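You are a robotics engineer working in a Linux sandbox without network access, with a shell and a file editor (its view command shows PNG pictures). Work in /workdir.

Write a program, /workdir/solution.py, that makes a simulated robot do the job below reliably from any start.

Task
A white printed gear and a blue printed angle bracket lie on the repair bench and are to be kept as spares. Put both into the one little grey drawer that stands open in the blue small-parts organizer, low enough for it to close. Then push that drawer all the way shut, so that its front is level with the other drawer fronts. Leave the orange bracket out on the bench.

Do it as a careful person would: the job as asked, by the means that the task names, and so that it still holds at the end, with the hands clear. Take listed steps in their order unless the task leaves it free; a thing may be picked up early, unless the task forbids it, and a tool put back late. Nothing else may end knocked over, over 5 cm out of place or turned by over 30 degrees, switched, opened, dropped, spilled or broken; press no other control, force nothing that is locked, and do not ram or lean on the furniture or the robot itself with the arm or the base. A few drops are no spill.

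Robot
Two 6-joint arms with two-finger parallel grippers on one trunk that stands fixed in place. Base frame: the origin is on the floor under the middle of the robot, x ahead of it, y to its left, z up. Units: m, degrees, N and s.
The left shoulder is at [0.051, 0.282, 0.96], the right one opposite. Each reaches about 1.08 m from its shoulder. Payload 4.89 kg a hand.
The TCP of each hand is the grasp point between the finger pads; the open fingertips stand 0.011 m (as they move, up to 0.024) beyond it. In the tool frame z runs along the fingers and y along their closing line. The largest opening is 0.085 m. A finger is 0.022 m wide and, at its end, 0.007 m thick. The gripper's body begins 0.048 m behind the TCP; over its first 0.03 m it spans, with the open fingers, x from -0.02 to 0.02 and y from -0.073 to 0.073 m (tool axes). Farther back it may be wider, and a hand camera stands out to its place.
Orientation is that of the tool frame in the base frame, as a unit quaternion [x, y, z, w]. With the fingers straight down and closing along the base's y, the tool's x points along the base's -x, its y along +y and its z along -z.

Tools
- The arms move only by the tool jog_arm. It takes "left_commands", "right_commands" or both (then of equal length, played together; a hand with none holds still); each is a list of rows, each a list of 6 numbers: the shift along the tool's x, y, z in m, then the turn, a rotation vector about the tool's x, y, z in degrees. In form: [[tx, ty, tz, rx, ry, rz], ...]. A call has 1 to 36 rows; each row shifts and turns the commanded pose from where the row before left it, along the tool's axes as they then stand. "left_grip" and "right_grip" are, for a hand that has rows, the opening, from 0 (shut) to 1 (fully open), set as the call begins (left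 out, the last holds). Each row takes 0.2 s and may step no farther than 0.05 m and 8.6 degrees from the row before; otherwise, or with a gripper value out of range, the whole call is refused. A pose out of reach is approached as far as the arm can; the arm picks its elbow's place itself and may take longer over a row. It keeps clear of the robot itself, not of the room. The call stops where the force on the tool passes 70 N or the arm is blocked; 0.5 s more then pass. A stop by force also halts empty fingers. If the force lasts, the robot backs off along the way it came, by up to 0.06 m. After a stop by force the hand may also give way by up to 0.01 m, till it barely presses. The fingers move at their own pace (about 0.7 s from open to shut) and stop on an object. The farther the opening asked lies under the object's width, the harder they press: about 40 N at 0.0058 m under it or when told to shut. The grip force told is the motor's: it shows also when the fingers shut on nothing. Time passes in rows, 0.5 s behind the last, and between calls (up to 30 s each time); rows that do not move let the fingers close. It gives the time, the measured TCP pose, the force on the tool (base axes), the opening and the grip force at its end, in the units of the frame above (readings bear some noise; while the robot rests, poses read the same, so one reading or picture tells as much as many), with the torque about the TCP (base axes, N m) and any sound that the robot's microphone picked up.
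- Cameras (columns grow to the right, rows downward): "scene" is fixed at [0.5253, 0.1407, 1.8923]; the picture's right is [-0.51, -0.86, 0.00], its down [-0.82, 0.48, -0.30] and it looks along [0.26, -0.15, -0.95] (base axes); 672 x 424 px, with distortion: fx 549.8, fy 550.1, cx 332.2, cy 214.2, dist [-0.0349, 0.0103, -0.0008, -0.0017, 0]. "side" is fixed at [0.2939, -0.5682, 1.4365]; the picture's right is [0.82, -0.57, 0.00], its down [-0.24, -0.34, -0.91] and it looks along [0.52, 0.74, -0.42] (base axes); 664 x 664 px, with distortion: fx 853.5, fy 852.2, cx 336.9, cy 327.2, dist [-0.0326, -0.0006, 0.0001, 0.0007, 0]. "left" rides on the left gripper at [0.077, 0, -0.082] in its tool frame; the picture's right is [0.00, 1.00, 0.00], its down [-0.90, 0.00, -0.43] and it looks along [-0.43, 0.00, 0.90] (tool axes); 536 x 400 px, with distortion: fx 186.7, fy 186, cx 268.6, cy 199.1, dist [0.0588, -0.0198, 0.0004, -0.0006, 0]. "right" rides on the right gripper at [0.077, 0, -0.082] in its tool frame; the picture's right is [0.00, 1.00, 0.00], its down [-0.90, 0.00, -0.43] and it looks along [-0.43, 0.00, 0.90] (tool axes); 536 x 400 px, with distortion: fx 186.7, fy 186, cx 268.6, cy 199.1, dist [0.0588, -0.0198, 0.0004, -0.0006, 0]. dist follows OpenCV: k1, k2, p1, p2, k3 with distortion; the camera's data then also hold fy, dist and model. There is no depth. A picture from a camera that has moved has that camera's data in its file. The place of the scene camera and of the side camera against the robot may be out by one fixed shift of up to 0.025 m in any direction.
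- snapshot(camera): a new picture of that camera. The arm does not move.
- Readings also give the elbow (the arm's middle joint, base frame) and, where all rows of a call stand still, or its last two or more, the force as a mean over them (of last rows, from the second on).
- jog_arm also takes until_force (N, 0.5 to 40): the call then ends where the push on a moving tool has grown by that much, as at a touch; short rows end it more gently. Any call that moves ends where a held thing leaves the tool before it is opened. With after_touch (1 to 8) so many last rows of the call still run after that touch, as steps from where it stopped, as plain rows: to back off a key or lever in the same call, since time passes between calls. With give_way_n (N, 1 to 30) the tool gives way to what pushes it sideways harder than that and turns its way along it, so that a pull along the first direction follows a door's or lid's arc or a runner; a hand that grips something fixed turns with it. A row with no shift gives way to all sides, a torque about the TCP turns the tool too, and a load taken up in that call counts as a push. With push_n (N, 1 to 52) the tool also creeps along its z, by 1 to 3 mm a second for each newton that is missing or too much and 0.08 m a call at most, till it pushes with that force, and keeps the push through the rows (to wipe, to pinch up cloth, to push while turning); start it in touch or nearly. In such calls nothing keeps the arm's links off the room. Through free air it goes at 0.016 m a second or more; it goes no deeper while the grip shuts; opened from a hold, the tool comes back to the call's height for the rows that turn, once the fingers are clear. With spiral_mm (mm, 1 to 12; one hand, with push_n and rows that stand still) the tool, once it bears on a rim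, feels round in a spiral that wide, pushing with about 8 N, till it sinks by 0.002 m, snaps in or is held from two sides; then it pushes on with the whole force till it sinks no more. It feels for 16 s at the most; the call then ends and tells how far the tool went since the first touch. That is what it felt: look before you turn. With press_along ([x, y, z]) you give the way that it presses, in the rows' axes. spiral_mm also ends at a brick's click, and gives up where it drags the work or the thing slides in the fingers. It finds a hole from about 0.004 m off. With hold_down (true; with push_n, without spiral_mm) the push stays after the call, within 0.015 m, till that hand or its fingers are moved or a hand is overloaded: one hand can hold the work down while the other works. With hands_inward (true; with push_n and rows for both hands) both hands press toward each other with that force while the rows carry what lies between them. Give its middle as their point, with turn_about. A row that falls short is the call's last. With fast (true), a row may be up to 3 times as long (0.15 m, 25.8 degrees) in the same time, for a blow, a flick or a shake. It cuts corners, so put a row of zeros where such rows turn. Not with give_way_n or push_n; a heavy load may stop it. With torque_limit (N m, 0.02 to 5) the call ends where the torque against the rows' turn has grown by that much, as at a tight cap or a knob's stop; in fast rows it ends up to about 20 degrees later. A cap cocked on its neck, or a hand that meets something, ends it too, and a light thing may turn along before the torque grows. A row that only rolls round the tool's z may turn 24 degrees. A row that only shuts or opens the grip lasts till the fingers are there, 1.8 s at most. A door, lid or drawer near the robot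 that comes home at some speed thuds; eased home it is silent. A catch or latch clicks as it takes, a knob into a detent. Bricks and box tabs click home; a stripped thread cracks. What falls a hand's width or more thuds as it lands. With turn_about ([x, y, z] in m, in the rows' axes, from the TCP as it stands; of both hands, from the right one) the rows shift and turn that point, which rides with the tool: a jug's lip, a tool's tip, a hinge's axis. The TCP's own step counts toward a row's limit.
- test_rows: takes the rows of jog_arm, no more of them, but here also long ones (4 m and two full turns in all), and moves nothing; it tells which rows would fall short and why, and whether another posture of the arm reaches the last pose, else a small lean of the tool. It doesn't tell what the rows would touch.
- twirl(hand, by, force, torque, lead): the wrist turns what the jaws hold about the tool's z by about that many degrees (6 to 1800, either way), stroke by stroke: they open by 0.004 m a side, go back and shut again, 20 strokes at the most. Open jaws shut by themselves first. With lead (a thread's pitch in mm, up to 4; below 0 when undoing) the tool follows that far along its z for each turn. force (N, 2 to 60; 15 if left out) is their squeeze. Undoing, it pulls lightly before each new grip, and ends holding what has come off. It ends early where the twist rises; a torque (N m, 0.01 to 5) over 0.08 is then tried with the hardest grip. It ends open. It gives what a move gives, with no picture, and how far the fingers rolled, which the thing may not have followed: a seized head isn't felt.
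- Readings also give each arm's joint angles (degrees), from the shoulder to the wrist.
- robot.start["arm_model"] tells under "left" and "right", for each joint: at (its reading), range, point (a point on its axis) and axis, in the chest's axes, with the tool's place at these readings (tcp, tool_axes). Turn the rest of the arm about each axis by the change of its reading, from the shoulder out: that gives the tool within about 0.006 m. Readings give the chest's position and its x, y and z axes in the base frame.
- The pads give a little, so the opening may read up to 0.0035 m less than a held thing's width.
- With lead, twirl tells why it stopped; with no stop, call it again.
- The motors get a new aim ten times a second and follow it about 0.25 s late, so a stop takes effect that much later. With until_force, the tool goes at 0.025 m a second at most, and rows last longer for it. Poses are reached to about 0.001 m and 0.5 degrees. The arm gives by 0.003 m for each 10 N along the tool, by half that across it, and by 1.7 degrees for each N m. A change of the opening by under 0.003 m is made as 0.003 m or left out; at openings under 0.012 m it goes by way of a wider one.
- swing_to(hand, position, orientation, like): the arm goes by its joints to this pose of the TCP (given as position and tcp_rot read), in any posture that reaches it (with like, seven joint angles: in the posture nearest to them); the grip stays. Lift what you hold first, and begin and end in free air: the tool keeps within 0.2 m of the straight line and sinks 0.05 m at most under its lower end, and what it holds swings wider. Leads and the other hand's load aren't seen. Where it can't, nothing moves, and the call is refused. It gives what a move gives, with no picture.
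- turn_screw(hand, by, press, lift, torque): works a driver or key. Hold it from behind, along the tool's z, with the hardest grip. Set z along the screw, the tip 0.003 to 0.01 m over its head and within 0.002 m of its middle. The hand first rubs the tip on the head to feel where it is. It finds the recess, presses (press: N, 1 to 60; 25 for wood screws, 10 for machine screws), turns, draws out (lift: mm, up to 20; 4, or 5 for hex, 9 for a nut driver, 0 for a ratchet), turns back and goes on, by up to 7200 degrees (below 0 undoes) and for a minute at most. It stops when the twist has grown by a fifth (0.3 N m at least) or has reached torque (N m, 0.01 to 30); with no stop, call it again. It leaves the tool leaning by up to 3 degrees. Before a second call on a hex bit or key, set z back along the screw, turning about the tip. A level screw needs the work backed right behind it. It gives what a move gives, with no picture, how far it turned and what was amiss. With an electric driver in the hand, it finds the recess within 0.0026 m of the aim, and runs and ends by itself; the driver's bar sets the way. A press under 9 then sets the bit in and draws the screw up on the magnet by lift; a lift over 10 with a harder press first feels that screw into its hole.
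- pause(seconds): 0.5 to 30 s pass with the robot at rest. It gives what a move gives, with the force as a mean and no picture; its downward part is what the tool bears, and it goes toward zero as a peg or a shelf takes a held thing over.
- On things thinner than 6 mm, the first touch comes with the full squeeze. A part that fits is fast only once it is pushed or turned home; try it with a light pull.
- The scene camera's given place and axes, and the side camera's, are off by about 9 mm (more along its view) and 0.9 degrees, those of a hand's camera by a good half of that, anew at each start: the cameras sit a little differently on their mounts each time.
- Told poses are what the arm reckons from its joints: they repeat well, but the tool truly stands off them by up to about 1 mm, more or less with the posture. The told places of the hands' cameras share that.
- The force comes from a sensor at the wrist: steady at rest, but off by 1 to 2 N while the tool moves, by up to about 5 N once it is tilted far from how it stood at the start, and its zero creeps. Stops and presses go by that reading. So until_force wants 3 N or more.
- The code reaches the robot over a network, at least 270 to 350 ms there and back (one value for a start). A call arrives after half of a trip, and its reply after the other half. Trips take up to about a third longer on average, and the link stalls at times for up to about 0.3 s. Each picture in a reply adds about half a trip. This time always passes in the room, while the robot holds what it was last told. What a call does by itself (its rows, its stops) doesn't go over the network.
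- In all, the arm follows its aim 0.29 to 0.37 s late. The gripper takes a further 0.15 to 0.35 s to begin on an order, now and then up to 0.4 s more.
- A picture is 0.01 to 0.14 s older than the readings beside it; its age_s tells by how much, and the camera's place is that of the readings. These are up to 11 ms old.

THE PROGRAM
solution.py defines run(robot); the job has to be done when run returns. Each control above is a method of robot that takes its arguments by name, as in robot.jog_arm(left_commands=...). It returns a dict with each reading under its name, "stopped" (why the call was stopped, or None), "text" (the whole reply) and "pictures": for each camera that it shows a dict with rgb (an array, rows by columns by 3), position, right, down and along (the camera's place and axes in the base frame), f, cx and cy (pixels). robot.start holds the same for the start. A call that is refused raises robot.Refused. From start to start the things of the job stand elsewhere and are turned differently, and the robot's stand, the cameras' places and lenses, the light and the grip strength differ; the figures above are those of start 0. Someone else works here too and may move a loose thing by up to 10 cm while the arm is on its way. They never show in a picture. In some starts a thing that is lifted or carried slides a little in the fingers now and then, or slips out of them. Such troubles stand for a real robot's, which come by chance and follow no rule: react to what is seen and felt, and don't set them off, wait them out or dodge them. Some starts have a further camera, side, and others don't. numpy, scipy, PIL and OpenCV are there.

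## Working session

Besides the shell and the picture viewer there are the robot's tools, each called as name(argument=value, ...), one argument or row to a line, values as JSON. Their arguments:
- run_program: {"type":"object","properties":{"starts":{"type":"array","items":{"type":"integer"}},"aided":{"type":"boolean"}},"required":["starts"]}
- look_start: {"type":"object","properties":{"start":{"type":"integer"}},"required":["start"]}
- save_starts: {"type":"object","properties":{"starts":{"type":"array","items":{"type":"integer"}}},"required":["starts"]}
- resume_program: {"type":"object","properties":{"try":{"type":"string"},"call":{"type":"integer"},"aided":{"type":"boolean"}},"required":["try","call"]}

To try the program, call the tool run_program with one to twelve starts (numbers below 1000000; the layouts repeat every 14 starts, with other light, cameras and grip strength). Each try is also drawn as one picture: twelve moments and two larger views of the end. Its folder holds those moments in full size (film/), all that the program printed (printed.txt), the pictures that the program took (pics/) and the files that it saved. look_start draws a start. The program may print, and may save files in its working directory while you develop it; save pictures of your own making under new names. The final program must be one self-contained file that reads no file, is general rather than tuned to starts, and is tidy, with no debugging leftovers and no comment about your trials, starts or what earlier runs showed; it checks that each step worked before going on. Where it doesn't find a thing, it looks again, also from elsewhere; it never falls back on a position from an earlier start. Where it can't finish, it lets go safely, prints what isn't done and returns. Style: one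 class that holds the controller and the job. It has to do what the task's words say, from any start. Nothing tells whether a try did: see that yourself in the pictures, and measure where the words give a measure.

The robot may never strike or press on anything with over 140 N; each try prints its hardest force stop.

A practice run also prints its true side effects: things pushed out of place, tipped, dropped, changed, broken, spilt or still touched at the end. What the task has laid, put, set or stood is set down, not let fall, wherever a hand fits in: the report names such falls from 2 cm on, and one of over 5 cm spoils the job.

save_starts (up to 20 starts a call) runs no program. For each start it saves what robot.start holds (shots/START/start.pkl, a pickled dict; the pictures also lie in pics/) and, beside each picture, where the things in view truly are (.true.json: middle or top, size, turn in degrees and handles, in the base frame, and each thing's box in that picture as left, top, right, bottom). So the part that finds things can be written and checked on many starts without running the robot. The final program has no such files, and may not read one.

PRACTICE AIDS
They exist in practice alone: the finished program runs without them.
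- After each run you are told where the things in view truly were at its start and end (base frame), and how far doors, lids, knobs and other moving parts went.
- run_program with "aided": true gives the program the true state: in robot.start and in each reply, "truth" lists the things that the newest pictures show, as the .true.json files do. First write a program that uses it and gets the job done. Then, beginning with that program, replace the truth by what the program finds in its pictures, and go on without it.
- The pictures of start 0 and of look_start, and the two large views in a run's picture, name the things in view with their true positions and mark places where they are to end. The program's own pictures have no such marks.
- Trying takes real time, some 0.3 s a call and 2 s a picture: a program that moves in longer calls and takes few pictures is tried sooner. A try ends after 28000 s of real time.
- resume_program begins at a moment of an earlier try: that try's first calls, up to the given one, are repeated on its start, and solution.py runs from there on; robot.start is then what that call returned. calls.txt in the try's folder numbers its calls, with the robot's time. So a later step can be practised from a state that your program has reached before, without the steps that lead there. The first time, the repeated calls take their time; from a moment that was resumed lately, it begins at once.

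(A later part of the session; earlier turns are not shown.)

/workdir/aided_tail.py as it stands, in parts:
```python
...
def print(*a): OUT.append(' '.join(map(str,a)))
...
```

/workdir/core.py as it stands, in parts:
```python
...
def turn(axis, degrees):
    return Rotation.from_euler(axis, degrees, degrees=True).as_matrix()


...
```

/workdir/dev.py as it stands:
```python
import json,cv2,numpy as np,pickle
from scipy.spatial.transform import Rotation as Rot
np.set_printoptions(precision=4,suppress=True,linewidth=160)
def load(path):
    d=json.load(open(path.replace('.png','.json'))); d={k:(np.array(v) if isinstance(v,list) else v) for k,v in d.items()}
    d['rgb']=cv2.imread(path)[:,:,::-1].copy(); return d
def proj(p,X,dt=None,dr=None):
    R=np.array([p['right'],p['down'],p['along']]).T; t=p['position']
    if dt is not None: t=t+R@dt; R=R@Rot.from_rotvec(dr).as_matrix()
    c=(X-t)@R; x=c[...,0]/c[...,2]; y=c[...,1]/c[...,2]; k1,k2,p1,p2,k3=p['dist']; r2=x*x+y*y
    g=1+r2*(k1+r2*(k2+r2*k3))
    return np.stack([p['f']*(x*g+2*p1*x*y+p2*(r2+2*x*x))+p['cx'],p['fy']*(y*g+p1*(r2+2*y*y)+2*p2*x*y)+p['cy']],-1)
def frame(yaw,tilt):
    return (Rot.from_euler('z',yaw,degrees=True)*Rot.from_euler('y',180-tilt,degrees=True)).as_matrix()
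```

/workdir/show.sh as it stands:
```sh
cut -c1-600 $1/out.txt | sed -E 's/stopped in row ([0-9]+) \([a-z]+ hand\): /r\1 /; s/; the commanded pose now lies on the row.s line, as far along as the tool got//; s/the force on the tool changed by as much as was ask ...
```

run_program(
  starts=[3,20,21,5,8,9,10,11,12],
  aided=true,
)

```text
start 3: the program ran to its end; ended at 131 s after 66 calls; force stops 0; side effects: none; picture: runs/005_start3/film.png
truly, at the start (base frame, m): printed gear middle [0.701, -0.198, 0.909], turned -38.0 degrees; spare compartment top [1.034, -0.054, 0.908], turned -90.0 degrees; printed bracket middle [0.803, -0.193, 0.918], turned -121.0 degrees; spare drawer middle [1.047, -0.054, 0.925], slid to 0.13 (shut 0.0, open 0.16); pliers middle [0.768, 0.093, 0.908], turned -20.0 degrees; printed bracket middle [0.75, -0.434, 0.918], turned -180.0 degrees
truly, at the end (base frame, m): printed gear middle [1.168, -0.046, 0.917], turned -35.0 degrees; spare compartment top [1.164, -0.054, 0.908], turned -90.0 degrees; printed bracket middle [1.114, -0.046, 0.926], turned -91.0 degrees; spare drawer middle [1.177, -0.054, 0.925], slid to -0.0 (shut 0.0, open 0.16); desiccant canister middle [1.135, -0.078, 1.001], turned 3.0 degrees; desiccant canister middle [1.142, -0.029, 1.001], turned 75.0 degrees; spring drawer middle [1.177, -0.054, 1.065], slid to 0.0 (shut 0.0, open 0.16); desiccant drawer middle [1.177, -0.054, 0.995], slid to 0.0 (shut 0.0, open 0.16); pliers middle [0.768, 0.093, 0.908], turned -20.0 degrees; pulley drawer middle [1.177, 0.082, 1.065], slid to 0.0 (shut 0.0, open 0.16); board drawer middle [1.177, 0.082, 0.995], slid to 0.0 (shut 0.0, open 0.16); saver drawer middle [1.177, 0.082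, 0.925], slid to 0.0 (shut 0.0, open 0.16); bearing drawer middle [1.177, 0.218, 1.065], slid to 0.0 (shut 0.0, open 0.16); thumbwheel drawer middle [1.177, 0.218, 0.995], slid to 0.0 (shut 0.0, open 0.16); gear drawer middle [1.177, 0.218, 0.925], slid to 0.0 (shut 0.0, open 0.16); printed gear middle [1.194, 0.246, 0.917], turned -111.0 degrees
truly, parts that move: spare drawer slides from 0 (shut) to 160 (open) mm: 130 at the start, -0 to 130 on the way, -0 at the end; spring drawer slides from 0 (shut) to 160 (open) mm: 0 at the start, 0 to 0 on the way, 0 at the end; desiccant drawer slides from 0 (shut) to 160 (open) mm: 0 at the start, 0 to 0 on the way, 0 at the end; pulley drawer slides from 0 (shut) to 160 (open) mm: 0 at the start, 0 to 0 on the way, 0 at the end; board drawer slides from 0 (shut) to 160 (open) mm: 0 at the start, 0 to 0 on the way, 0 at the end; saver drawer slides from 0 (shut) to 160 (open) mm: 0 at the start, 0 to 0 on the way, 0 at the end; bearing drawer slides from 0 (shut) to 160 (open) mm: 0 at the start, 0 to 0 on the way, 0 at the end; thumbwheel drawer slides from 0 (shut) to 160 (open) mm: 0 at the start, 0 to 0 on the way, 0 at the end
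[]

start 20: the program ran to its end; ended at 130 s after 66 calls; force stops 0; side effects: none; picture: runs/005_start20/film.png
truly, at the start (base frame, m): printed gear middle [0.833, 0.243, 0.909], turned 92.0 degrees; spare compartment top [1.084, 0.296, 0.908], turned -90.0 degrees; printed bracket middle [0.8, -0.149, 0.918], turned 173.0 degrees; spare drawer middle [1.097, 0.296, 0.925], slid to 0.13 (shut 0.0, open 0.16)
truly, at the end (base frame, m): printed gear middle [1.218, 0.296, 0.917], turned 89.0 degrees; printed bracket middle [1.163, 0.313, 0.926], turned -90.0 degrees; spare drawer middle [1.227, 0.296, 0.925], slid to -0.0 (shut 0.0, open 0.16); desiccant canister middle [1.185, 0.272, 1.001], turned 3.0 degrees; bed spring middle [1.191, 0.26, 1.058], turned 88.0 degrees; desiccant canister middle [1.192, 0.321, 1.001], turned 75.0 degrees; spring drawer middle [1.227, 0.296, 1.065], slid to 0.0 (shut 0.0, open 0.16); desiccant drawer middle [1.227, 0.296, 0.995], slid to 0.0 (shut 0.0, open 0.16); pliers middle [0.818, 0.443, 0.908], turned -20.0 degrees; pulley drawer middle [1.227, 0.432, 1.065], slid to 0.0 (shut 0.0, open 0.16); board drawer middle [1.227, 0.432, 0.995], slid to 0.0 (shut 0.0, open 0.16); ear saver strip middle [1.214, 0.398, 0.913], turned -179.0 degrees; saver drawer middle [1.227, 0.432, 0.925], slid to 0.0 (shut 0.0, open 0.16); bearing drawer middle [1.227, 0.568, 1.065], slid to 0.0 (shut 0.0, open 0.16); thumbwheel drawer middle [1.227, 0.568, 0.995], slid to 0.0 (shut 0.0, open 0.16); gear drawer middle [1.227, 0.568, 0.925], slid to 0.0 (shut 0.0, open 0.16)
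truly, parts that move: spare drawer slides from 0 (shut) to 160 (open) mm: 130 at the start, -0 to 130.1 on the way, -0 at the end; spring drawer slides from 0 (shut) to 160 (open) mm: 0 at the start, 0 to 0 on the way, 0 at the end; desiccant drawer slides from 0 (shut) to 160 (open) mm: 0 at the start, 0 to 0 on the way, 0 at the end; pulley drawer slides from 0 (shut) to 160 (open) mm: 0 at the start, 0 to 0 on the way, 0 at the end; board drawer slides from 0 (shut) to 160 (open) mm: 0 at the start, 0 to 0 on the way, 0 at the end; saver drawer slides from 0 (shut) to 160 (open) mm: 0 at the start, 0 to 0 on the way, 0 at the end; bearing drawer slides from 0 (shut) to 160 (open) mm: 0 at the start, 0 to 0 on the way, 0 at the end; thumbwheel drawer slides from 0 (shut) to 160 (open) mm: 0 at the start, 0 to 0 on the way, 0 at the end
[]

start 21: the program ran to its end; ended at 132 s after 66 calls; force stops 0; side effects: none; picture: runs/005_start21/film.png
truly, at the start (base frame, m): printed gear middle [0.765, 0.002, 0.909], turned 166.0 degrees; spare compartment top [1.034, -0.054, 0.908], turned -90.0 degrees; printed bracket middle [0.677, -0.371, 0.918], turned -157.0 degrees; spare drawer middle [1.047, -0.054, 0.925], slid to 0.13 (shut 0.0, open 0.16)
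truly, at the end (base frame, m): printed gear middle [1.169, -0.042, 0.917], turned 166.0 degrees; spare compartment top [1.164, -0.054, 0.908], turned -90.0 degrees; printed bracket middle [1.115, -0.045, 0.926], turned -93.0 degrees; spare drawer middle [1.177, -0.054, 0.925], slid to -0.0 (shut 0.0, open 0.16); desiccant canister middle [1.135, -0.079, 1.001], turned 3.0 degrees; desiccant canister middle [1.142, -0.029, 1.001], turned 75.0 degrees; spring drawer middle [1.177, -0.054, 1.065], slid to 0.0 (shut 0.0, open 0.16); desiccant drawer middle [1.177, -0.054, 0.995], slid to 0.0 (shut 0.0, open 0.16); pliers middle [0.768, 0.092, 0.908], turned -20.0 degrees; pulley drawer middle [1.177, 0.082, 1.065], slid to 0.0 (shut 0.0, open 0.16); board drawer middle [1.177, 0.082, 0.995], slid to 0.0 (shut 0.0, open 0.16); saver drawer middle [1.177, 0.082, 0.925], slid to 0.0 (shut 0.0, open 0.16); printed bracket middle [0.678, -0.3, 0.918], turned 180.0 degrees; bearing drawer middle [1.177, 0.218, 1.065], slid to 0.0 (shut 0.0, open 0.16); thumbwheel drawer middle [1.177, 0.218, 0.995], slid to 0.0 (shut 0.0, open 0.16); gear drawer middle [1.177, 0.218, 0.925], slid to 0.0 (shut 0.0, open 0.16)
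truly, parts that move: spare drawer slides from 0 (shut) to 160 (open) mm: 130 at the start, -0 to 130 on the way, -0 at the end; spring drawer slides from 0 (shut) to 160 (open) mm: 0 at the start, 0 to 0 on the way, 0 at the end; desiccant drawer slides from 0 (shut) to 160 (open) mm: 0 at the start, 0 to 0 on the way, 0 at the end; pulley drawer slides from 0 (shut) to 160 (open) mm: 0 at the start, 0 to 0 on the way, 0 at the end; board drawer slides from 0 (shut) to 160 (open) mm: 0 at the start, 0 to 0 on the way, 0 at the end; saver drawer slides from 0 (shut) to 160 (open) mm: 0 at the start, 0 to 0 on the way, 0 at the end; bearing drawer slides from 0 (shut) to 160 (open) mm: 0 at the start, 0 to 0 on the way, 0 at the end; thumbwheel drawer slides from 0 (shut) to 160 (open) mm: 0 at the start, 0 to 0 on the way, 0 at the end
[]

start 5: the program ran to its end; ended at 159 s after 82 calls; force stops 0; side effects: none; picture: runs/005_start5/film.png
truly, at the start (base frame, m): printed gear middle [0.729, -0.127, 0.909], turned 66.0 degrees; spare compartment top [0.934, -0.054, 0.908], turned -90.0 degrees; printed bracket middle [0.644, -0.144, 0.918], turned -119.0 degrees; spare drawer middle [0.947, -0.054, 0.925], slid to 0.13 (shut 0.0, open 0.16); printed bracket middle [0.698, -0.3, 0.918], turned 180.0 degrees; wire brush middle [0.643, -0.533, 0.918], turned 178.0 degrees; pliers middle [0.668, 0.092, 0.908], turned -20.0 degrees; cross screwdriver middle [0.65, 0.35, 0.915], turned -75.0 degrees
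truly, at the end (base frame, m): printed gear middle [1.069, -0.054, 0.917], turned 75.0 degrees; spare compartment top [1.064, -0.054, 0.908], turned -90.0 degrees; printed bracket middle [1.014, -0.038, 0.926], turned -90.0 degrees; spare drawer middle [1.077, -0.054, 0.925], slid to -0.0 (shut 0.0, open 0.16); desiccant canister middle [1.035, -0.079, 1.001], turned 3.0 degrees; desiccant canister middle [1.042, -0.029, 1.001], turned 75.0 degrees; spring drawer middle [1.077, -0.054, 1.065], slid to 0.0 (shut 0.0, open 0.16); desiccant drawer middle [1.077, -0.054, 0.995], slid to 0.0 (shut 0.0, open 0.16); belt pulley middle [1.06, 0.053, 1.057], turned 16.0 degrees; control board middle [1.03, 0.082, 0.984], turned -93.0 degrees; pulley drawer middle [1.077, 0.082, 1.065], slid to 0.0 (shut 0.0, open 0.16); board drawer middle [1.077, 0.082, 0.995], slid to 0.0 (shut 0.0, open 0.16); ear saver strip middle [1.064, 0.048, 0.913], turned -179.0 degrees; pliers middle [0.668, 0.092, 0.908], turned -20.0 degrees; saver drawer middle [1.077, 0.082, 0.925], slid to 0.0 (shut 0.0, open 0.16); printed bracket middle [0.698, -0.3, 0.918], turned 180.0 degrees
truly, parts that move: spare drawer slides from 0 (shut) to 160 (open) mm: 130 at the start, -0 to 130 on the way, -0 at the end; spring drawer slides from 0 (shut) to 160 (open) mm: 0 at the start, 0 to 0 on the way, 0 at the end; desiccant drawer slides from 0 (shut) to 160 (open) mm: 0 at the start, 0 to 0 on the way, 0 at the end; pulley drawer slides from 0 (shut) to 160 (open) mm: 0 at the start, 0 to 0 on the way, 0 at the end; board drawer slides from 0 (shut) to 160 (open) mm: 0 at the start, 0 to 0 on the way, 0 at the end; saver drawer slides from 0 (shut) to 160 (open) mm: 0 at the start, 0 to 0 on the way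, 0 at the end; hot end drawer slides from 0 (shut) to 370 (open) mm: 0 at the start, 0 to 0 on the way, 0 at the end; limit switch drawer slides from 0 (shut) to 370 (open) mm: 0 at the start, 0 to 0 on the way, 0 at the end
['LOST']

start 8: the program ran to its end; ended at 164 s after 82 calls; force stops 0; side effects: none; picture: runs/005_start8/film.png
truly, at the start (base frame, m): printed gear middle [0.625, -0.071, 0.909], turned 139.0 degrees; spare compartment top [0.934, -0.004, 0.908], turned -90.0 degrees; printed bracket middle [0.717, -0.164, 0.918], turned -140.0 degrees; spare drawer middle [0.947, -0.004, 0.925], slid to 0.13 (shut 0.0, open 0.16); printed bracket middle [0.697, -0.25, 0.918], turned 180.0 degrees; new brass nozzle middle [0.64, -0.34, 0.904], turned 180.0 degrees; pliers middle [0.668, 0.142, 0.908], turned -20.0 degrees; wire brush middle [0.643, -0.483, 0.918], turned 178.0 degrees
truly, at the end (base frame, m): printed gear middle [1.071, -0.004, 0.917], turned 120.0 degrees; spare compartment top [1.064, -0.004, 0.908], turned -90.0 degrees; printed bracket middle [1.016, 0.013, 0.926], turned -91.0 degrees; spare drawer middle [1.077, -0.004, 0.925], slid to -0.0 (shut 0.0, open 0.16); desiccant canister middle [1.035, -0.029, 1.001], turned 3.0 degrees; desiccant canister middle [1.042, 0.021, 1.001], turned 75.0 degrees; spring drawer middle [1.077, -0.004, 1.065], slid to 0.0 (shut 0.0, open 0.16); desiccant drawer middle [1.077, -0.004, 0.995], slid to 0.0 (shut 0.0, open 0.16); pulley drawer middle [1.077, 0.132, 1.065], slid to 0.0 (shut 0.0, open 0.16); board drawer middle [1.077, 0.132, 0.995], slid to 0.0 (shut 0.0, open 0.16); pliers middle [0.668, 0.142, 0.908], turned -20.0 degrees; saver drawer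 middle [1.077, 0.132, 0.925], slid to 0.0 (shut 0.0, open 0.16); control board middle [1.098, 0.131, 0.984], turned -92.0 degrees; printed bracket middle [0.697, -0.25, 0.918], turned 180.0 degrees; bearing drawer middle [1.077, 0.268, 1.065], slid to 0.0 (shut 0.0, open 0.16); thumbwheel drawer middle [1.077, 0.268, 0.995], slid to 0.0 (shut 0.0, open 0.16)
truly, parts that move: spare drawer slides from 0 (shut) to 160 (open) mm: 130 at the start, -0 to 130 on the way, -0 at the end; spring drawer slides from 0 (shut) to 160 (open) mm: 0 at the start, 0 to 0 on the way, 0 at the end; desiccant drawer slides from 0 (shut) to 160 (open) mm: 0 at the start, 0 to 0 on the way, 0 at the end; pulley drawer slides from 0 (shut) to 160 (open) mm: 0 at the start, 0 to 0 on the way, 0 at the end; board drawer slides from 0 (shut) to 160 (open) mm: 0 at the start, 0 to 0 on the way, 0 at the end; saver drawer slides from 0 (shut) to 160 (open) mm: 0 at the start, 0 to 0 on the way, 0 at the end; bearing drawer slides from 0 (shut) to 160 (open) mm: 0 at the start, 0 to 0 on the way, 0 at the end; hot end drawer slides from 0 (shut) to 370 (open) mm: 0 at the start, 0 to 0 on the way, 0 at the end
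['LOST']

start 9: the program ran to its end; ended at 160 s after 86 calls; force stops 0; side effects: none; picture: runs/005_start9/film.png
truly, at the start (base frame, m): printed gear middle [0.638, -0.076, 0.909], turned -28.0 degrees; spare compartment top [0.984, -0.054, 0.908], turned -90.0 degrees; printed bracket middle [0.692, -0.161, 0.918], turned -169.0 degrees; spare drawer middle [0.997, -0.054, 0.925], slid to 0.13 (shut 0.0, open 0.16); printed bracket middle [0.732, -0.3, 0.918], turned 180.0 degrees; pliers middle [0.718, 0.092, 0.908], turned -20.0 degrees; wire brush middle [0.693, -0.533, 0.918], turned 178.0 degrees; cross screwdriver middle [0.7, 0.35, 0.915], turned -75.0 degrees
truly, at the end (base frame, m): printed gear middle [1.089, -0.047, 0.917], turned -34.0 degrees; spare compartment top [1.114, -0.054, 0.908], turned -90.0 degrees; printed bracket middle [1.086, -0.038, 0.944], turned -91.0 degrees; spare drawer middle [1.127, -0.054, 0.925], slid to -0.0 (shut 0.0, open 0.16); desiccant canister middle [1.085, -0.079, 1.001], turned 3.0 degrees; desiccant canister middle [1.092, -0.029, 1.001], turned 75.0 degrees; spring drawer middle [1.127, -0.054, 1.065], slid to 0.0 (shut 0.0, open 0.16); desiccant drawer middle [1.127, -0.054, 0.995], slid to 0.0 (shut 0.0, open 0.16); pulley drawer middle [1.127, 0.082, 1.065], slid to 0.0 (shut 0.0, open 0.16); board drawer middle [1.127, 0.082, 0.995], slid to 0.0 (shut 0.0, open 0.16); pliers middle [0.718, 0.092, 0.908], turned -20.0 degrees; saver drawer middle [1.127, 0.082, 0.925], slid to 0.0 (shut 0.0, open 0.16); printed bracket middle [0.732, -0.3, 0.918], turned 180.0 degrees; bearing drawer middle [1.127, 0.218, 1.065], slid to 0.0 (shut 0.0, open 0.16); thumbwheel drawer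 middle [1.127, 0.218, 0.995], slid to 0.0 (shut 0.0, open 0.16); gear drawer middle [1.127, 0.218, 0.925], slid to 0.0 (shut 0.0, open 0.16)
truly, parts that move: spare drawer slides from 0 (shut) to 160 (open) mm: 130 at the start, -0 to 130 on the way, -0 at the end; spring drawer slides from 0 (shut) to 160 (open) mm: 0 at the start, 0 to 0 on the way, 0 at the end; desiccant drawer slides from 0 (shut) to 160 (open) mm: 0 at the start, 0 to 0 on the way, 0 at the end; pulley drawer slides from 0 (shut) to 160 (open) mm: 0 at the start, 0 to 0 on the way, 0 at the end; board drawer slides from 0 (shut) to 160 (open) mm: 0 at the start, 0 to 0 on the way, 0 at the end; saver drawer slides from 0 (shut) to 160 (open) mm: 0 at the start, 0 to 0 on the way, 0 at the end; bearing drawer slides from 0 (shut) to 160 (open) mm: 0 at the start, 0 to 0 on the way, 0 at the end; thumbwheel drawer slides from 0 (shut) to 160 (open) mm: 0 at the start, 0 to 0 on the way, 0 at the end
['LOST', 'LOST', 'ODD POSE']

start 10: the program ran to its end; ended at 137 s after 66 calls; force stops 0; side effects: none; picture: runs/005_start10/film.png
truly, at the start (base frame, m): printed gear middle [0.628, -0.05, 0.909], turned -86.0 degrees; spare compartment top [0.984, -0.004, 0.908], turned -90.0 degrees; printed bracket middle [0.742, -0.304, 0.918], turned -79.0 degrees; spare drawer middle [0.997, -0.004, 0.925], slid to 0.13 (shut 0.0, open 0.16); printed bracket middle [0.661, -0.25, 0.918], turned 180.0 degrees
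truly, at the end (base frame, m): printed gear middle [1.122, 0.004, 0.917], turned -95.0 degrees; spare compartment top [1.114, -0.004, 0.908], turned -90.0 degrees; printed bracket middle [1.065, 0.005, 0.926], turned -91.0 degrees; spare drawer middle [1.127, -0.004, 0.925], slid to -0.0 (shut 0.0, open 0.16); desiccant canister middle [1.085, -0.029, 1.001], turned 3.0 degrees; desiccant canister middle [1.092, 0.021, 1.001], turned 75.0 degrees; belt pulley middle [1.08, 0.098, 1.057], turned 158.0 degrees; spring drawer middle [1.127, -0.004, 1.065], slid to 0.0 (shut 0.0, open 0.16); desiccant drawer middle [1.127, -0.004, 0.995], slid to 0.0 (shut 0.0, open 0.16); control board middle [1.08, 0.132, 0.984], turned -93.0 degrees; pliers middle [0.718, 0.142, 0.908], turned -20.0 degrees; pulley drawer middle [1.127, 0.132, 1.065], slid to 0.0 (shut 0.0, open 0.16); board drawer middle [1.127, 0.132, 0.995], slid to 0.0 (shut 0.0, open 0.16); saver drawer middle [1.127, 0.132, 0.925], slid to 0.0 (shut 0.0, open 0.16); printed bracket middle [0.661, -0.25, 0.918], turned 180.0 degrees; bearing drawer middle [1.127, 0.268, 1.065], slid to 0.0 (shut 0.0, open 0.16)
truly, parts that move: spare drawer slides from 0 (shut) to 160 (open) mm: 130 at the start, -0 to 130 on the way, -0 at the end; spring drawer slides from 0 (shut) to 160 (open) mm: 0 at the start, 0 to 0 on the way, 0 at the end; desiccant drawer slides from 0 (shut) to 160 (open) mm: 0 at the start, 0 to 0 on the way, 0 at the end; pulley drawer slides from 0 (shut) to 160 (open) mm: 0 at the start, 0 to 0 on the way, 0 at the end; board drawer slides from 0 (shut) to 160 (open) mm: 0 at the start, 0 to 0 on the way, 0 at the end; saver drawer slides from 0 (shut) to 160 (open) mm: 0 at the start, 0 to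 0 on the way, 0 at the end; bearing drawer slides from 0 (shut) to 160 (open) mm: 0 at the start, 0 to 0 on the way, 0 at the end; thumbwheel drawer slides from 0 (shut) to 160 (open) mm: 0 at the start, 0 to 0 on the way, 0 at the end
[]

start 11: the program ran to its end; ended at 187 s after 101 calls; force stops 0; side effects: none; picture: runs/005_start11/film.png
truly, at the start (base frame, m): printed gear middle [0.659, -0.075, 0.909], turned 149.0 degrees; spare compartment top [0.984, -0.004, 0.908], turned -90.0 degrees; printed bracket middle [0.754, -0.086, 0.918], turned 157.0 degrees; spare drawer middle [0.997, -0.004, 0.925], slid to 0.13 (shut 0.0, open 0.16); printed bracket middle [0.66, -0.25, 0.918], turned 180.0 degrees; new brass nozzle middle [0.69, -0.34, 0.904], turned 180.0 degrees; wire brush middle [0.693, -0.483, 0.918], turned 178.0 degrees
truly, at the end (base frame, m): printed gear middle [1.119, 0.004, 0.917], turned 146.0 degrees; printed bracket middle [1.065, -0.029, 0.926], turned 92.0 degrees; spare drawer middle [1.127, -0.004, 0.925], slid to -0.0 (shut 0.0, open 0.16); desiccant canister middle [1.085, -0.029, 1.001], turned 3.0 degrees; desiccant canister middle [1.092, 0.021, 1.001], turned 75.0 degrees; spring drawer middle [1.127, -0.004, 1.065], slid to 0.0 (shut 0.0, open 0.16); bed spring middle [1.13, -0.048, 1.058], turned 70.0 degrees; desiccant drawer middle [1.127, -0.004, 0.995], slid to 0.0 (shut 0.0, open 0.16); pliers middle [0.718, 0.142, 0.908], turned -20.0 degrees; pulley drawer middle [1.127, 0.132, 1.065], slid to 0.0 (shut 0.0, open 0.16); board drawer middle [1.127, 0.132, 0.995], slid to 0.0 (shut 0.0, open 0.16); saver drawer middle [1.127, 0.132, 0.925], slid to 0.0 (shut 0.0, open 0.16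); printed bracket middle [0.66, -0.25, 0.918], turned 180.0 degrees; bearing drawer middle [1.127, 0.268, 1.065], slid to 0.0 (shut 0.0, open 0.16); thumbwheel drawer middle [1.127, 0.268, 0.995], slid to 0.0 (shut 0.0, open 0.16); gear drawer middle [1.127, 0.268, 0.925], slid to 0.0 (shut 0.0, open 0.16)
truly, parts that move: spare drawer slides from 0 (shut) to 160 (open) mm: 130 at the start, -0 to 130 on the way, -0 at the end; spring drawer slides from 0 (shut) to 160 (open) mm: 0 at the start, 0 to 0 on the way, 0 at the end; desiccant drawer slides from 0 (shut) to 160 (open) mm: 0 at the start, 0 to 0 on the way, 0 at the end; pulley drawer slides from 0 (shut) to 160 (open) mm: 0 at the start, 0 to 0 on the way, 0 at the end; board drawer slides from 0 (shut) to 160 (open) mm: 0 at the start, 0 to 0 on the way, 0 at the end; saver drawer slides from 0 (shut) to 160 (open) mm: 0 at the start, 0 to 0 on the way, 0 at the end; bearing drawer slides from 0 (shut) to 160 (open) mm: 0 at the start, 0 to 0 on the way, 0 at the end; hot end drawer slides from 0 (shut) to 370 (open) mm: 0 at the start, 0 to 0 on the way, 0 at the end
['LOST', 'LOST']

start 12: the program ran to its end; ended at 166 s after 82 calls; force stops 0; side effects: none; picture: runs/005_start12/film.png
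truly, at the start (base frame, m): printed gear middle [0.712, -0.177, 0.909], turned -1.0 degrees; spare compartment top [0.984, -0.004, 0.908], turned -90.0 degrees; printed bracket middle [0.622, -0.162, 0.918], turned -63.0 degrees; spare drawer middle [0.997, -0.004, 0.925], slid to 0.13 (shut 0.0, open 0.16); printed bracket middle [0.656, -0.25, 0.918], turned 180.0 degrees; pliers middle [0.718, 0.142, 0.908], turned -20.0 degrees; wire brush middle [0.693, -0.483, 0.918], turned 178.0 degrees
truly, at the end (base frame, m): printed gear middle [1.123, 0.003, 0.917], turned 16.0 degrees; printed bracket middle [1.064, 0.004, 0.926], turned -91.0 degrees; spare drawer middle [1.127, -0.004, 0.925], slid to -0.0 (shut 0.0, open 0.16); desiccant canister middle [1.085, -0.029, 1.001], turned 3.0 degrees; desiccant canister middle [1.092, 0.021, 1.001], turned 75.0 degrees; spring drawer middle [1.127, -0.004, 1.065], slid to 0.0 (shut 0.0, open 0.16); desiccant drawer middle [1.127, -0.004, 0.995], slid to 0.0 (shut 0.0, open 0.16); pliers middle [0.718, 0.142, 0.908], turned -20.0 degrees; pulley drawer middle [1.127, 0.132, 1.065], slid to 0.0 (shut 0.0, open 0.16); board drawer middle [1.127, 0.132, 0.995], slid to 0.0 (shut 0.0, open 0.16); saver drawer middle [1.127, 0.132, 0.925], slid to 0.0 (shut 0.0, open 0.16); printed bracket middle [0.656, -0.25, 0.918], turned 180.0 degrees; bearing drawer middle [1.127, 0.268, 1.065], slid to 0.0 (shut 0.0, open 0.16); thumbwheel drawer middle [1.127, 0.268, 0.995], slid to 0.0 (shut 0.0, open 0.16); gear drawer middle [1.127, 0.268, 0.925], slid to 0.0 (shut 0.0, open 0.16); cross screwdriver middle [0.7, 0.4, 0.915], turned -75.0 degrees
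truly, parts that move: spare drawer slides from 0 (shut) to 160 (open) mm: 130 at the start, -0 to 130 on the way, -0 at the end; spring drawer slides from 0 (shut) to 160 (open) mm: 0 at the start, 0 to 0 on the way, 0 at the end; desiccant drawer slides from 0 (shut) to 160 (open) mm: 0 at the start, 0 to 0 on the way, 0 at the end; pulley drawer slides from 0 (shut) to 160 (open) mm: 0 at the start, 0 to 0 on the way, 0 at the end; board drawer slides from 0 (shut) to 160 (open) mm: 0 at the start, 0 to 0 on the way, 0 at the end; saver drawer slides from 0 (shut) to 160 (open) mm: 0 at the start, 0 to 0 on the way, 0 at the end; bearing drawer slides from 0 (shut) to 160 (open) mm: 0 at the start, 0 to 0 on the way, 0 at the end; thumbwheel drawer slides from 0 (shut) to 160 (open) mm: 0 at the start, 0 to 0 on the way, 0 at the end
['LOST']
```

View /workdir/v/scenes.png

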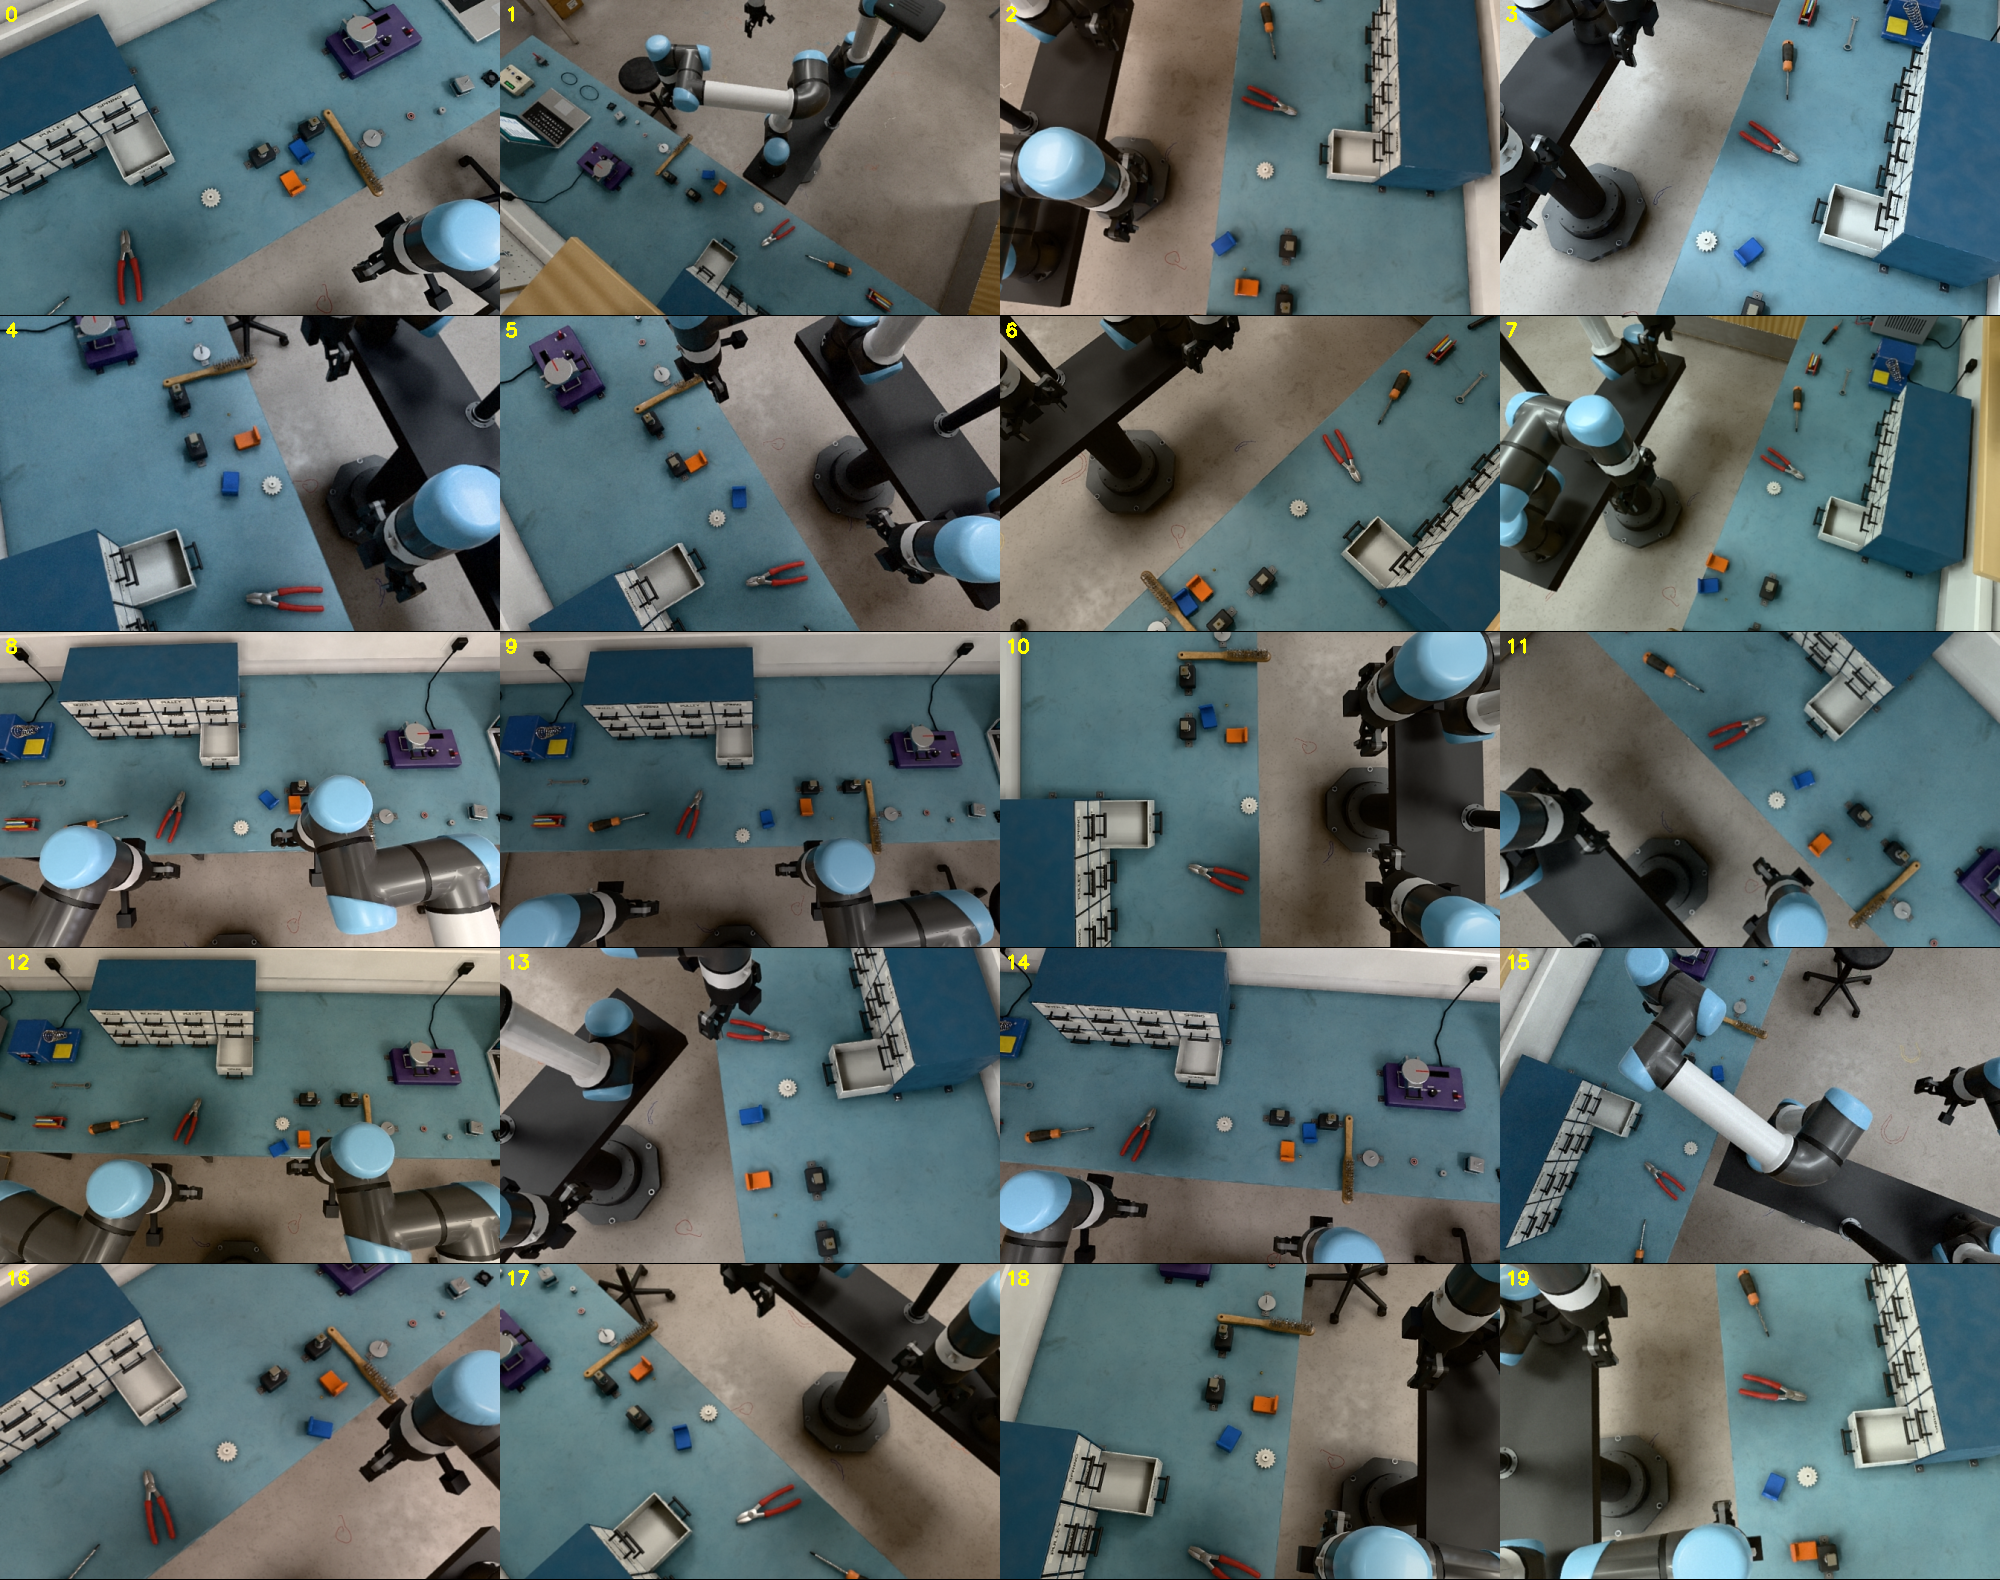

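```bash
cd /workdir && for n in 9 11 5 8 12; do echo "== $n"; bash show.sh runs/005_start$n | grep -B3 -A2 -E 'LOST|ODD' | cut -c1-170; done; bash show.sh runs/005_start3 | cut -c1-170 | grep -E 'touch|push|place|in:'
```

```text
== 9
  place (array([9.4e-02, 8.0e-03, 1.0e+01, 3.0e+01, 0.0e+00]), (0.0141), (20.0), (0.0082)) [ 0.9805 -0.0489  0.9479 10.     30.    ]
  [45.5] lift: stop=None w=0.0 gf=26.0 F=[-0.4, -0.6, -1.0] pose=[0.6309, -0.0781, 1.0309, 16.7156, 9.9423]
  truth gear [0.693, -0.104, 0.909] -24.0 0 [0.9, 0.918]
LOST
  truth gear [0.693, -0.104, 0.909] -24.0 0 [0.9, 0.918]
  [69.5] down: stop=None w=0.0363 gf=0.1 F=[-0.1, 0.0, -0.5] pose=[0.6904, -0.1045, 0.9347, 21.0311, 10.0907]
--
  truth gear [0.688, -0.106, 1.005] -24.0 1 [0.995, 1.014]
  [77.8] carry: stop=r11 the held thing left the tool; the commanded pose is now the measured one w=0.0 gf=23.8 F=[0.0, -0.5, -1.5] pose=[0.9409, -0.0477, 1.0192, 10.4651
  truth gear [0.959, -0.047, 0.917] -34.0 0 [0.908, 0.926]
LOST
  truth gear [0.959, -0.047, 0.917] -34.0 0 [0.908, 0.926]
ODD POSE
  truth bracket [0.692, -0.161, 0.918] -169.0 0 [0.9, 0.936]
  [117.4] down: stop=None w=0.0264 gf=0.1 F=[0.4, 0.0, 0.1] pose=[0.6668, -0.1685, 0.9439, -78.9218, 15.0449]
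== 11
  truth gear [0.652, -0.077, 1.003] 150.0 1 [0.993, 1.012]
  [45.5] carry: stop=r4 the held thing left the tool; the commanded pose is now the measured one w=0.0 gf=17.3 F=[-0.9, 0.4, -0.3] pose=[0.7282, -0.0474, 1.0317, 12.4269,
  truth gear [0.679, -0.07, 0.909] 148.0 0 [0.9, 0.918]
LOST
  truth gear [0.679, -0.07, 0.909] 148.0 0 [0.9, 0.918]
  [70.0] down: stop=None w=0.0363 gf=0.1 F=[-0.7, 0.3, 0.4] pose=[0.6764, -0.0711, 0.9344, 13.1362, 10.1575]
--
  place (array([9.4e-02, 8.0e-03, 1.0e+01, 3.5e+01, 0.0e+00]), (0.0128), (25.0), (0.0099)) [9.790e-01 9.000e-04 9.485e-01 1.000e+01 3.500e+01]
  [74.5] lift: stop=None w=0.0 gf=15.1 F=[-0.1, 0.3, -0.3] pose=[0.6715, -0.0714, 1.0306, 12.5742, 9.5956]
  truth gear [0.673, -0.133, 0.909] 146.0 0 [0.9, 0.918]
LOST
  truth gear [0.673, -0.133, 0.909] 146.0 0 [0.9, 0.918]
  [97.0] down: stop=None w=0.0367 gf=0.1 F=[-0.7, 1.0, 0.8] pose=[0.6687, -0.1342, 0.9354, 11.1459, 15.0329]
== 5
  place (array([ 0.094,  0.   ,  0.   , 25.   ,  0.   ]), (0.0128), (15.0), (0.0063)) [ 0.9339 -0.0539  0.9478  0.     25.    ]
  [44.8] lift: stop=None w=0.0 gf=17.9 F=[-0.5, 0.5, -0.7] pose=[0.7213, -0.1299, 1.0306, 20.8273, 10.0552]
  truth gear [0.785, -0.054, 0.909] 70.0 0 [0.9, 0.918]
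LOST
  truth gear [0.785, -0.054, 0.909] 70.0 0 [0.9, 0.918]
  [68.8] down: stop=None w=0.036 gf=0.0 F=[-0.4, 0.4, 0.1] pose=[0.7839, -0.0538, 0.9338, -5.2678, 5.0382]
== 8
  place (array([ 0.094,  0.   ,  0.   , 25.   ,  0.   ]), (0.0136), (15.0), (0.0062)) [ 9.331e-01 -4.000e-03  9.478e-01  0.000e+00  2.500e+01]
  [45.0] lift: stop=None w=0.0 gf=22.0 F=[-0.2, 0.9, -1.5] pose=[0.6171, -0.0731, 1.0298, 18.8275, 9.995]
  truth gear [0.631, 0.01, 0.909] 143.0 0 [0.9, 0.918]
LOST
  truth gear [0.631, 0.01, 0.909] 143.0 0 [0.9, 0.918]
  [68.6] down: stop=None w=0.0364 gf=0.0 F=[-0.1, 1.2, 0.2] pose=[0.6281, 0.0089, 0.9346, 22.9334, 9.9491]
== 12
  place (array([9.4e-02, 8.0e-03, 1.0e+01, 3.5e+01, 0.0e+00]), (0.0134), (20.0), (0.0081)) [9.795e-01 1.700e-03 9.486e-01 1.000e+01 3.500e+01]
  [46.4] lift: stop=None w=0.0 gf=18.3 F=[-0.4, 0.2, -1.2] pose=[0.7018, -0.1793, 1.0307, 14.0539, 14.8546]
  truth gear [0.78, -0.177, 0.909] 3.0 0 [0.9, 0.918]
LOST
  truth gear [0.78, -0.177, 0.909] 3.0 0 [0.9, 0.918]
  [70.8] down: stop=None w=0.0363 gf=0.0 F=[-0.4, 0.4, -0.6] pose=[0.7755, -0.1772, 0.9354, 2.6735, 15.0631]
  place (array([9.4e-02, 8.0e-03, 1.0e+01, 4.5e+01, 0.0e+00]), (0.0096), (25.0), (0.01)) [ 1.0249 -0.0484  0.9486 10.     45.    ]
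  [53.6] in: stop=None w=0.0173 gf=21.4 F=[-0.8, 2.2, -0.5] pose=[1.0208, -0.0491, 0.9573, 10.3394, 45.2525]
  [56.5] touch: stop=r10 FORCE w=0.0173 gf=21.5 F=[-0.8, 1.2, -0.3] pose=[1.0235, -0.0484, 0.9483, 9.972, 44.8508]
  place (array([3.4e-02, 8.0e-03, 0.0e+00, 3.0e+01, 6.0e-03]), (0.0083), (0.0), (0.0002)) [ 0.982  -0.0719  0.9592  0.     30.    ]
  [100.1] in: stop=None w=0.0079 gf=22.0 F=[-0.7, 1.1, 0.4] pose=[0.9828, -0.0721, 0.9682, -0.0307, 31.1035]
  [103.1] touch: stop=None w=0.0079 gf=21.3 F=[-1.2, 1.1, 0.2] pose=[0.9821, -0.072, 0.9555, 0.0296, 29.9072]
push tilt 45 inf
  [122.2] push: stop=None w=0.0 gf=12.2 F=[-1.8, 1.3, -0.2] pose=[1.0247, -0.0539, 0.9299, -0.1936, 45.0286]
  [125.4] push: stop=r12 FORCE w=0.0 gf=11.9 F=[-1.5, 2.0, 0.0] pose=[1.0332, -0.0533, 0.9287, -0.1936, 45.0286]
```

```bash
cd /workdir
cat > data.py <<'E'
import pickle,json,glob,types,numpy as np,cv2
np.set_printoptions(precision=4,suppress=True,linewidth=170)
def start(n): return pickle.load(open(f'/workdir/shots/{n}/start.pkl','rb'))
def things(n,c): return json.load(open(f'/workdir/shots/{n}/pics/000_{c}.true.json'))['things']
def true_drawer(T):
    d=[t for t in T if t['name']=='spare drawer'][0]; ax=-np.array(d['axis']); ax/=np.linalg.norm(ax)
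    return np.array([*(np.array(d['handles'][0])+ax*0.024)[:2],0.9,np.degrees(np.arctan2(ax[1],ax[0])),d['now']])
def logs():
    for f in sorted(glob.glob('/workdir/runs/00[345]_start*/log.pkl')):
        yield f.split('/')[-2],pickle.load(open(f,'rb'))
E
python3 - <<'E'
from data import *
from dev import proj
from core import turn
print(things(0,'scene')[0]); 
def ch(c):
    l=np.log(np.array(c,float)+6); return f"({l[1]-l[0]:5.2f},{l[2]-l[1]:5.2f},{l.mean():4.1f})"
for n in range(20):
    s=start(n); p=s['pictures']['scene']; T=things(n,'scene'); D=true_drawer(T); im=p['rgb']
    p={k:(np.array(v) if isinstance(v,list) else v) for k,v in p.items()}
    def at(X,r=3):
        u,v=proj(p,np.array(X)@turn('z',D[3]).T+D[:3]).round().astype(int)
        if not(r<u<im.shape[1]-r and r<v<im.shape[0]-r): return ' '*18
        return ch(np.median(im[v-r:v+r+1,u-r:u+r+1].reshape(-1,3),0))
    def box(name):
        t=[t for t in T if t['name']==name]
        if not t: return ' '*18
        l,tp,r,b=[v for k,v in t[0].items() if 'box' in k][0]; c=im[int(tp+(b-tp)*.3):int(b-(b-tp)*.3)+1,int(l+(r-l)*.3):int(r-(r-l)*.3)+1]
        return ch(np.median(c.reshape(-1,3),0))
    print(f'{n:2d}','bench',at((0,-0.15,0)),'top',at((0.18,0,0.214)),'dr',at((0.05,0,0.04)),'gear',box('printed gear'),'br',box('printed bracket'),'floor',at((-0.42,0,0)))
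E
```

```text
{'name': 'printed gear', 'centre': [0.77, 0.097, 0.909], 'size': [0.049, 0.049, 0.018], 'yaw': 107.0, 'tilt': 0, 'foot_top_z': [0.9, 0.918], 'box': [271, 253, 297, 280]}
 0 bench ( 0.33, 0.09, 4.8) top ( 0.75, 0.26, 4.1) dr ( 0.02,-0.03, 5.2) gear (-0.01,-0.05, 5.2) br ( 1.25, 0.66, 4.0) floor                   
 1 bench ( 0.36, 0.07, 4.5) top ( 0.81, 0.25, 3.8) dr (-0.01,-0.04, 4.9) gear (-0.03,-0.06, 5.0) br ( 1.14, 0.65, 3.8) floor (-0.03,-0.03, 3.5)
 2 bench ( 0.26, 0.03, 4.8) top ( 0.69, 0.22, 4.1) dr (-0.05,-0.09, 5.0) gear (-0.07,-0.09, 5.3) br ( 0.61, 0.59, 4.4) floor (-0.18,-0.21, 4.4)
 3 bench ( 0.36, 0.11, 5.1) top ( 0.57, 0.26, 4.5) dr ( 0.07, 0.01, 5.5) gear ( 0.05,-0.00, 5.5) br ( 0.75, 0.63, 4.6) floor (-0.02,-0.06, 4.8)
 4 bench ( 0.36, 0.13, 4.9) top ( 0.73, 0.29, 4.2) dr ( 0.05, 0.02, 5.3) gear ( 0.03,-0.01, 5.2) br ( 0.92, 0.67, 4.3) floor ( 0.13, 0.00, 2.0)
 5 bench ( 0.33, 0.09, 4.7) top ( 0.69, 0.26, 4.1) dr (-0.03,-0.06, 4.5) gear (-0.03,-0.06, 5.1) br ( 1.05, 0.68, 4.0) floor (-0.09,-0.05, 3.1)
 6 bench ( 0.30, 0.02, 4.7) top ( 0.64, 0.19, 4.1) dr (-0.02,-0.10, 4.8) gear (-0.04,-0.11, 5.1) br ( 0.72, 0.57, 4.2) floor (-0.10,-0.16, 4.6)
 7 bench ( 0.36, 0.04, 4.9) top ( 0.68, 0.20, 4.2) dr ( 0.07,-0.06, 5.3) gear ( 0.05,-0.09, 5.3) br ( 1.07, 0.64, 4.1) floor (-0.06,-0.21, 4.4)
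 8 bench ( 0.27, 0.05, 4.9) top ( 0.62, 0.22, 4.2) dr (-0.04,-0.06, 5.2) gear (-0.07,-0.08, 5.3) br ( 1.05, 0.64, 4.1) floor (-0.11,-0.09, 4.9)
 9 bench ( 0.32, 0.08, 4.5) top ( 0.76, 0.24, 3.9) dr (-0.02,-0.04, 5.0) gear (-0.06,-0.07, 5.0) br ( 1.33, 0.68, 3.8) floor (-0.10,-0.08, 4.6)
10 bench ( 0.33, 0.05, 4.8) top ( 0.69, 0.22, 4.1) dr ( 0.00,-0.06, 5.1) gear (-0.03,-0.08, 5.2) br ( 1.34, 0.66, 3.9) floor (-0.07,-0.11, 4.6)
11 bench ( 0.36, 0.09, 4.8) top ( 0.68, 0.23, 4.1) dr ( 0.03,-0.03, 5.0) gear ( 0.02,-0.06, 5.2) br ( 1.28, 0.67, 4.0) floor (-0.06,-0.11, 4.3)
12 bench ( 0.27, 0.00, 4.7) top ( 0.68, 0.16, 4.1) dr (-0.05,-0.11, 5.1) gear (-0.07,-0.14, 5.2) br ( 1.17, 0.61, 4.1) floor (-0.12,-0.17, 4.7)
13 bench ( 0.32, 0.08, 4.8) top ( 0.61, 0.23, 4.2) dr (-0.01,-0.05, 5.0) gear (-0.03,-0.06, 5.3) br ( 1.06, 0.66, 4.3) floor (-0.09,-0.08, 4.8)
14 bench ( 0.31, 0.09, 4.7) top ( 0.72, 0.26, 4.1) dr (-0.01,-0.04, 5.0) gear (-0.05,-0.05, 5.1) br ( 1.28, 0.69, 4.0) floor (-0.12,-0.11, 4.4)
15 bench ( 0.25, 0.13, 5.0) top ( 0.81, 0.28, 4.0) dr ( 0.05,-0.02, 5.0) gear ( 0.01,-0.03, 5.1) br ( 1.22, 0.69, 4.1) floor ( 0.00,-0.18, 2.4)
16 bench ( 0.25, 0.04, 4.8) top ( 0.53, 0.22, 4.2) dr (-0.06,-0.06, 5.2) gear (-0.08,-0.09, 5.2) br ( 0.97, 0.64, 4.2) floor (-0.13,-0.09, 4.9)
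17 bench ( 0.27, 0.03, 4.8) top ( 0.65, 0.19, 4.2) dr (-0.03,-0.08, 5.2) gear (-0.05,-0.10, 5.3) br ( 0.90, 0.61, 4.2) floor (-0.09,-0.13, 4.8)
18 bench ( 0.29, 0.02, 4.7) top ( 0.69, 0.20, 4.1) dr (-0.04,-0.12, 4.5) gear (-0.04,-0.10, 5.2) br ( 1.07, 0.62, 4.1) floor (-0.02,-0.06, 4.8)
19 bench ( 0.29, 0.02, 5.1) top ( 0.45, 0.14, 4.5) dr ( 0.00,-0.16, 4.5) gear ( 0.00,-0.08, 5.4) br ( 0.67, 0.54, 4.6) floor (-0.13,-0.35, 4.1)
```

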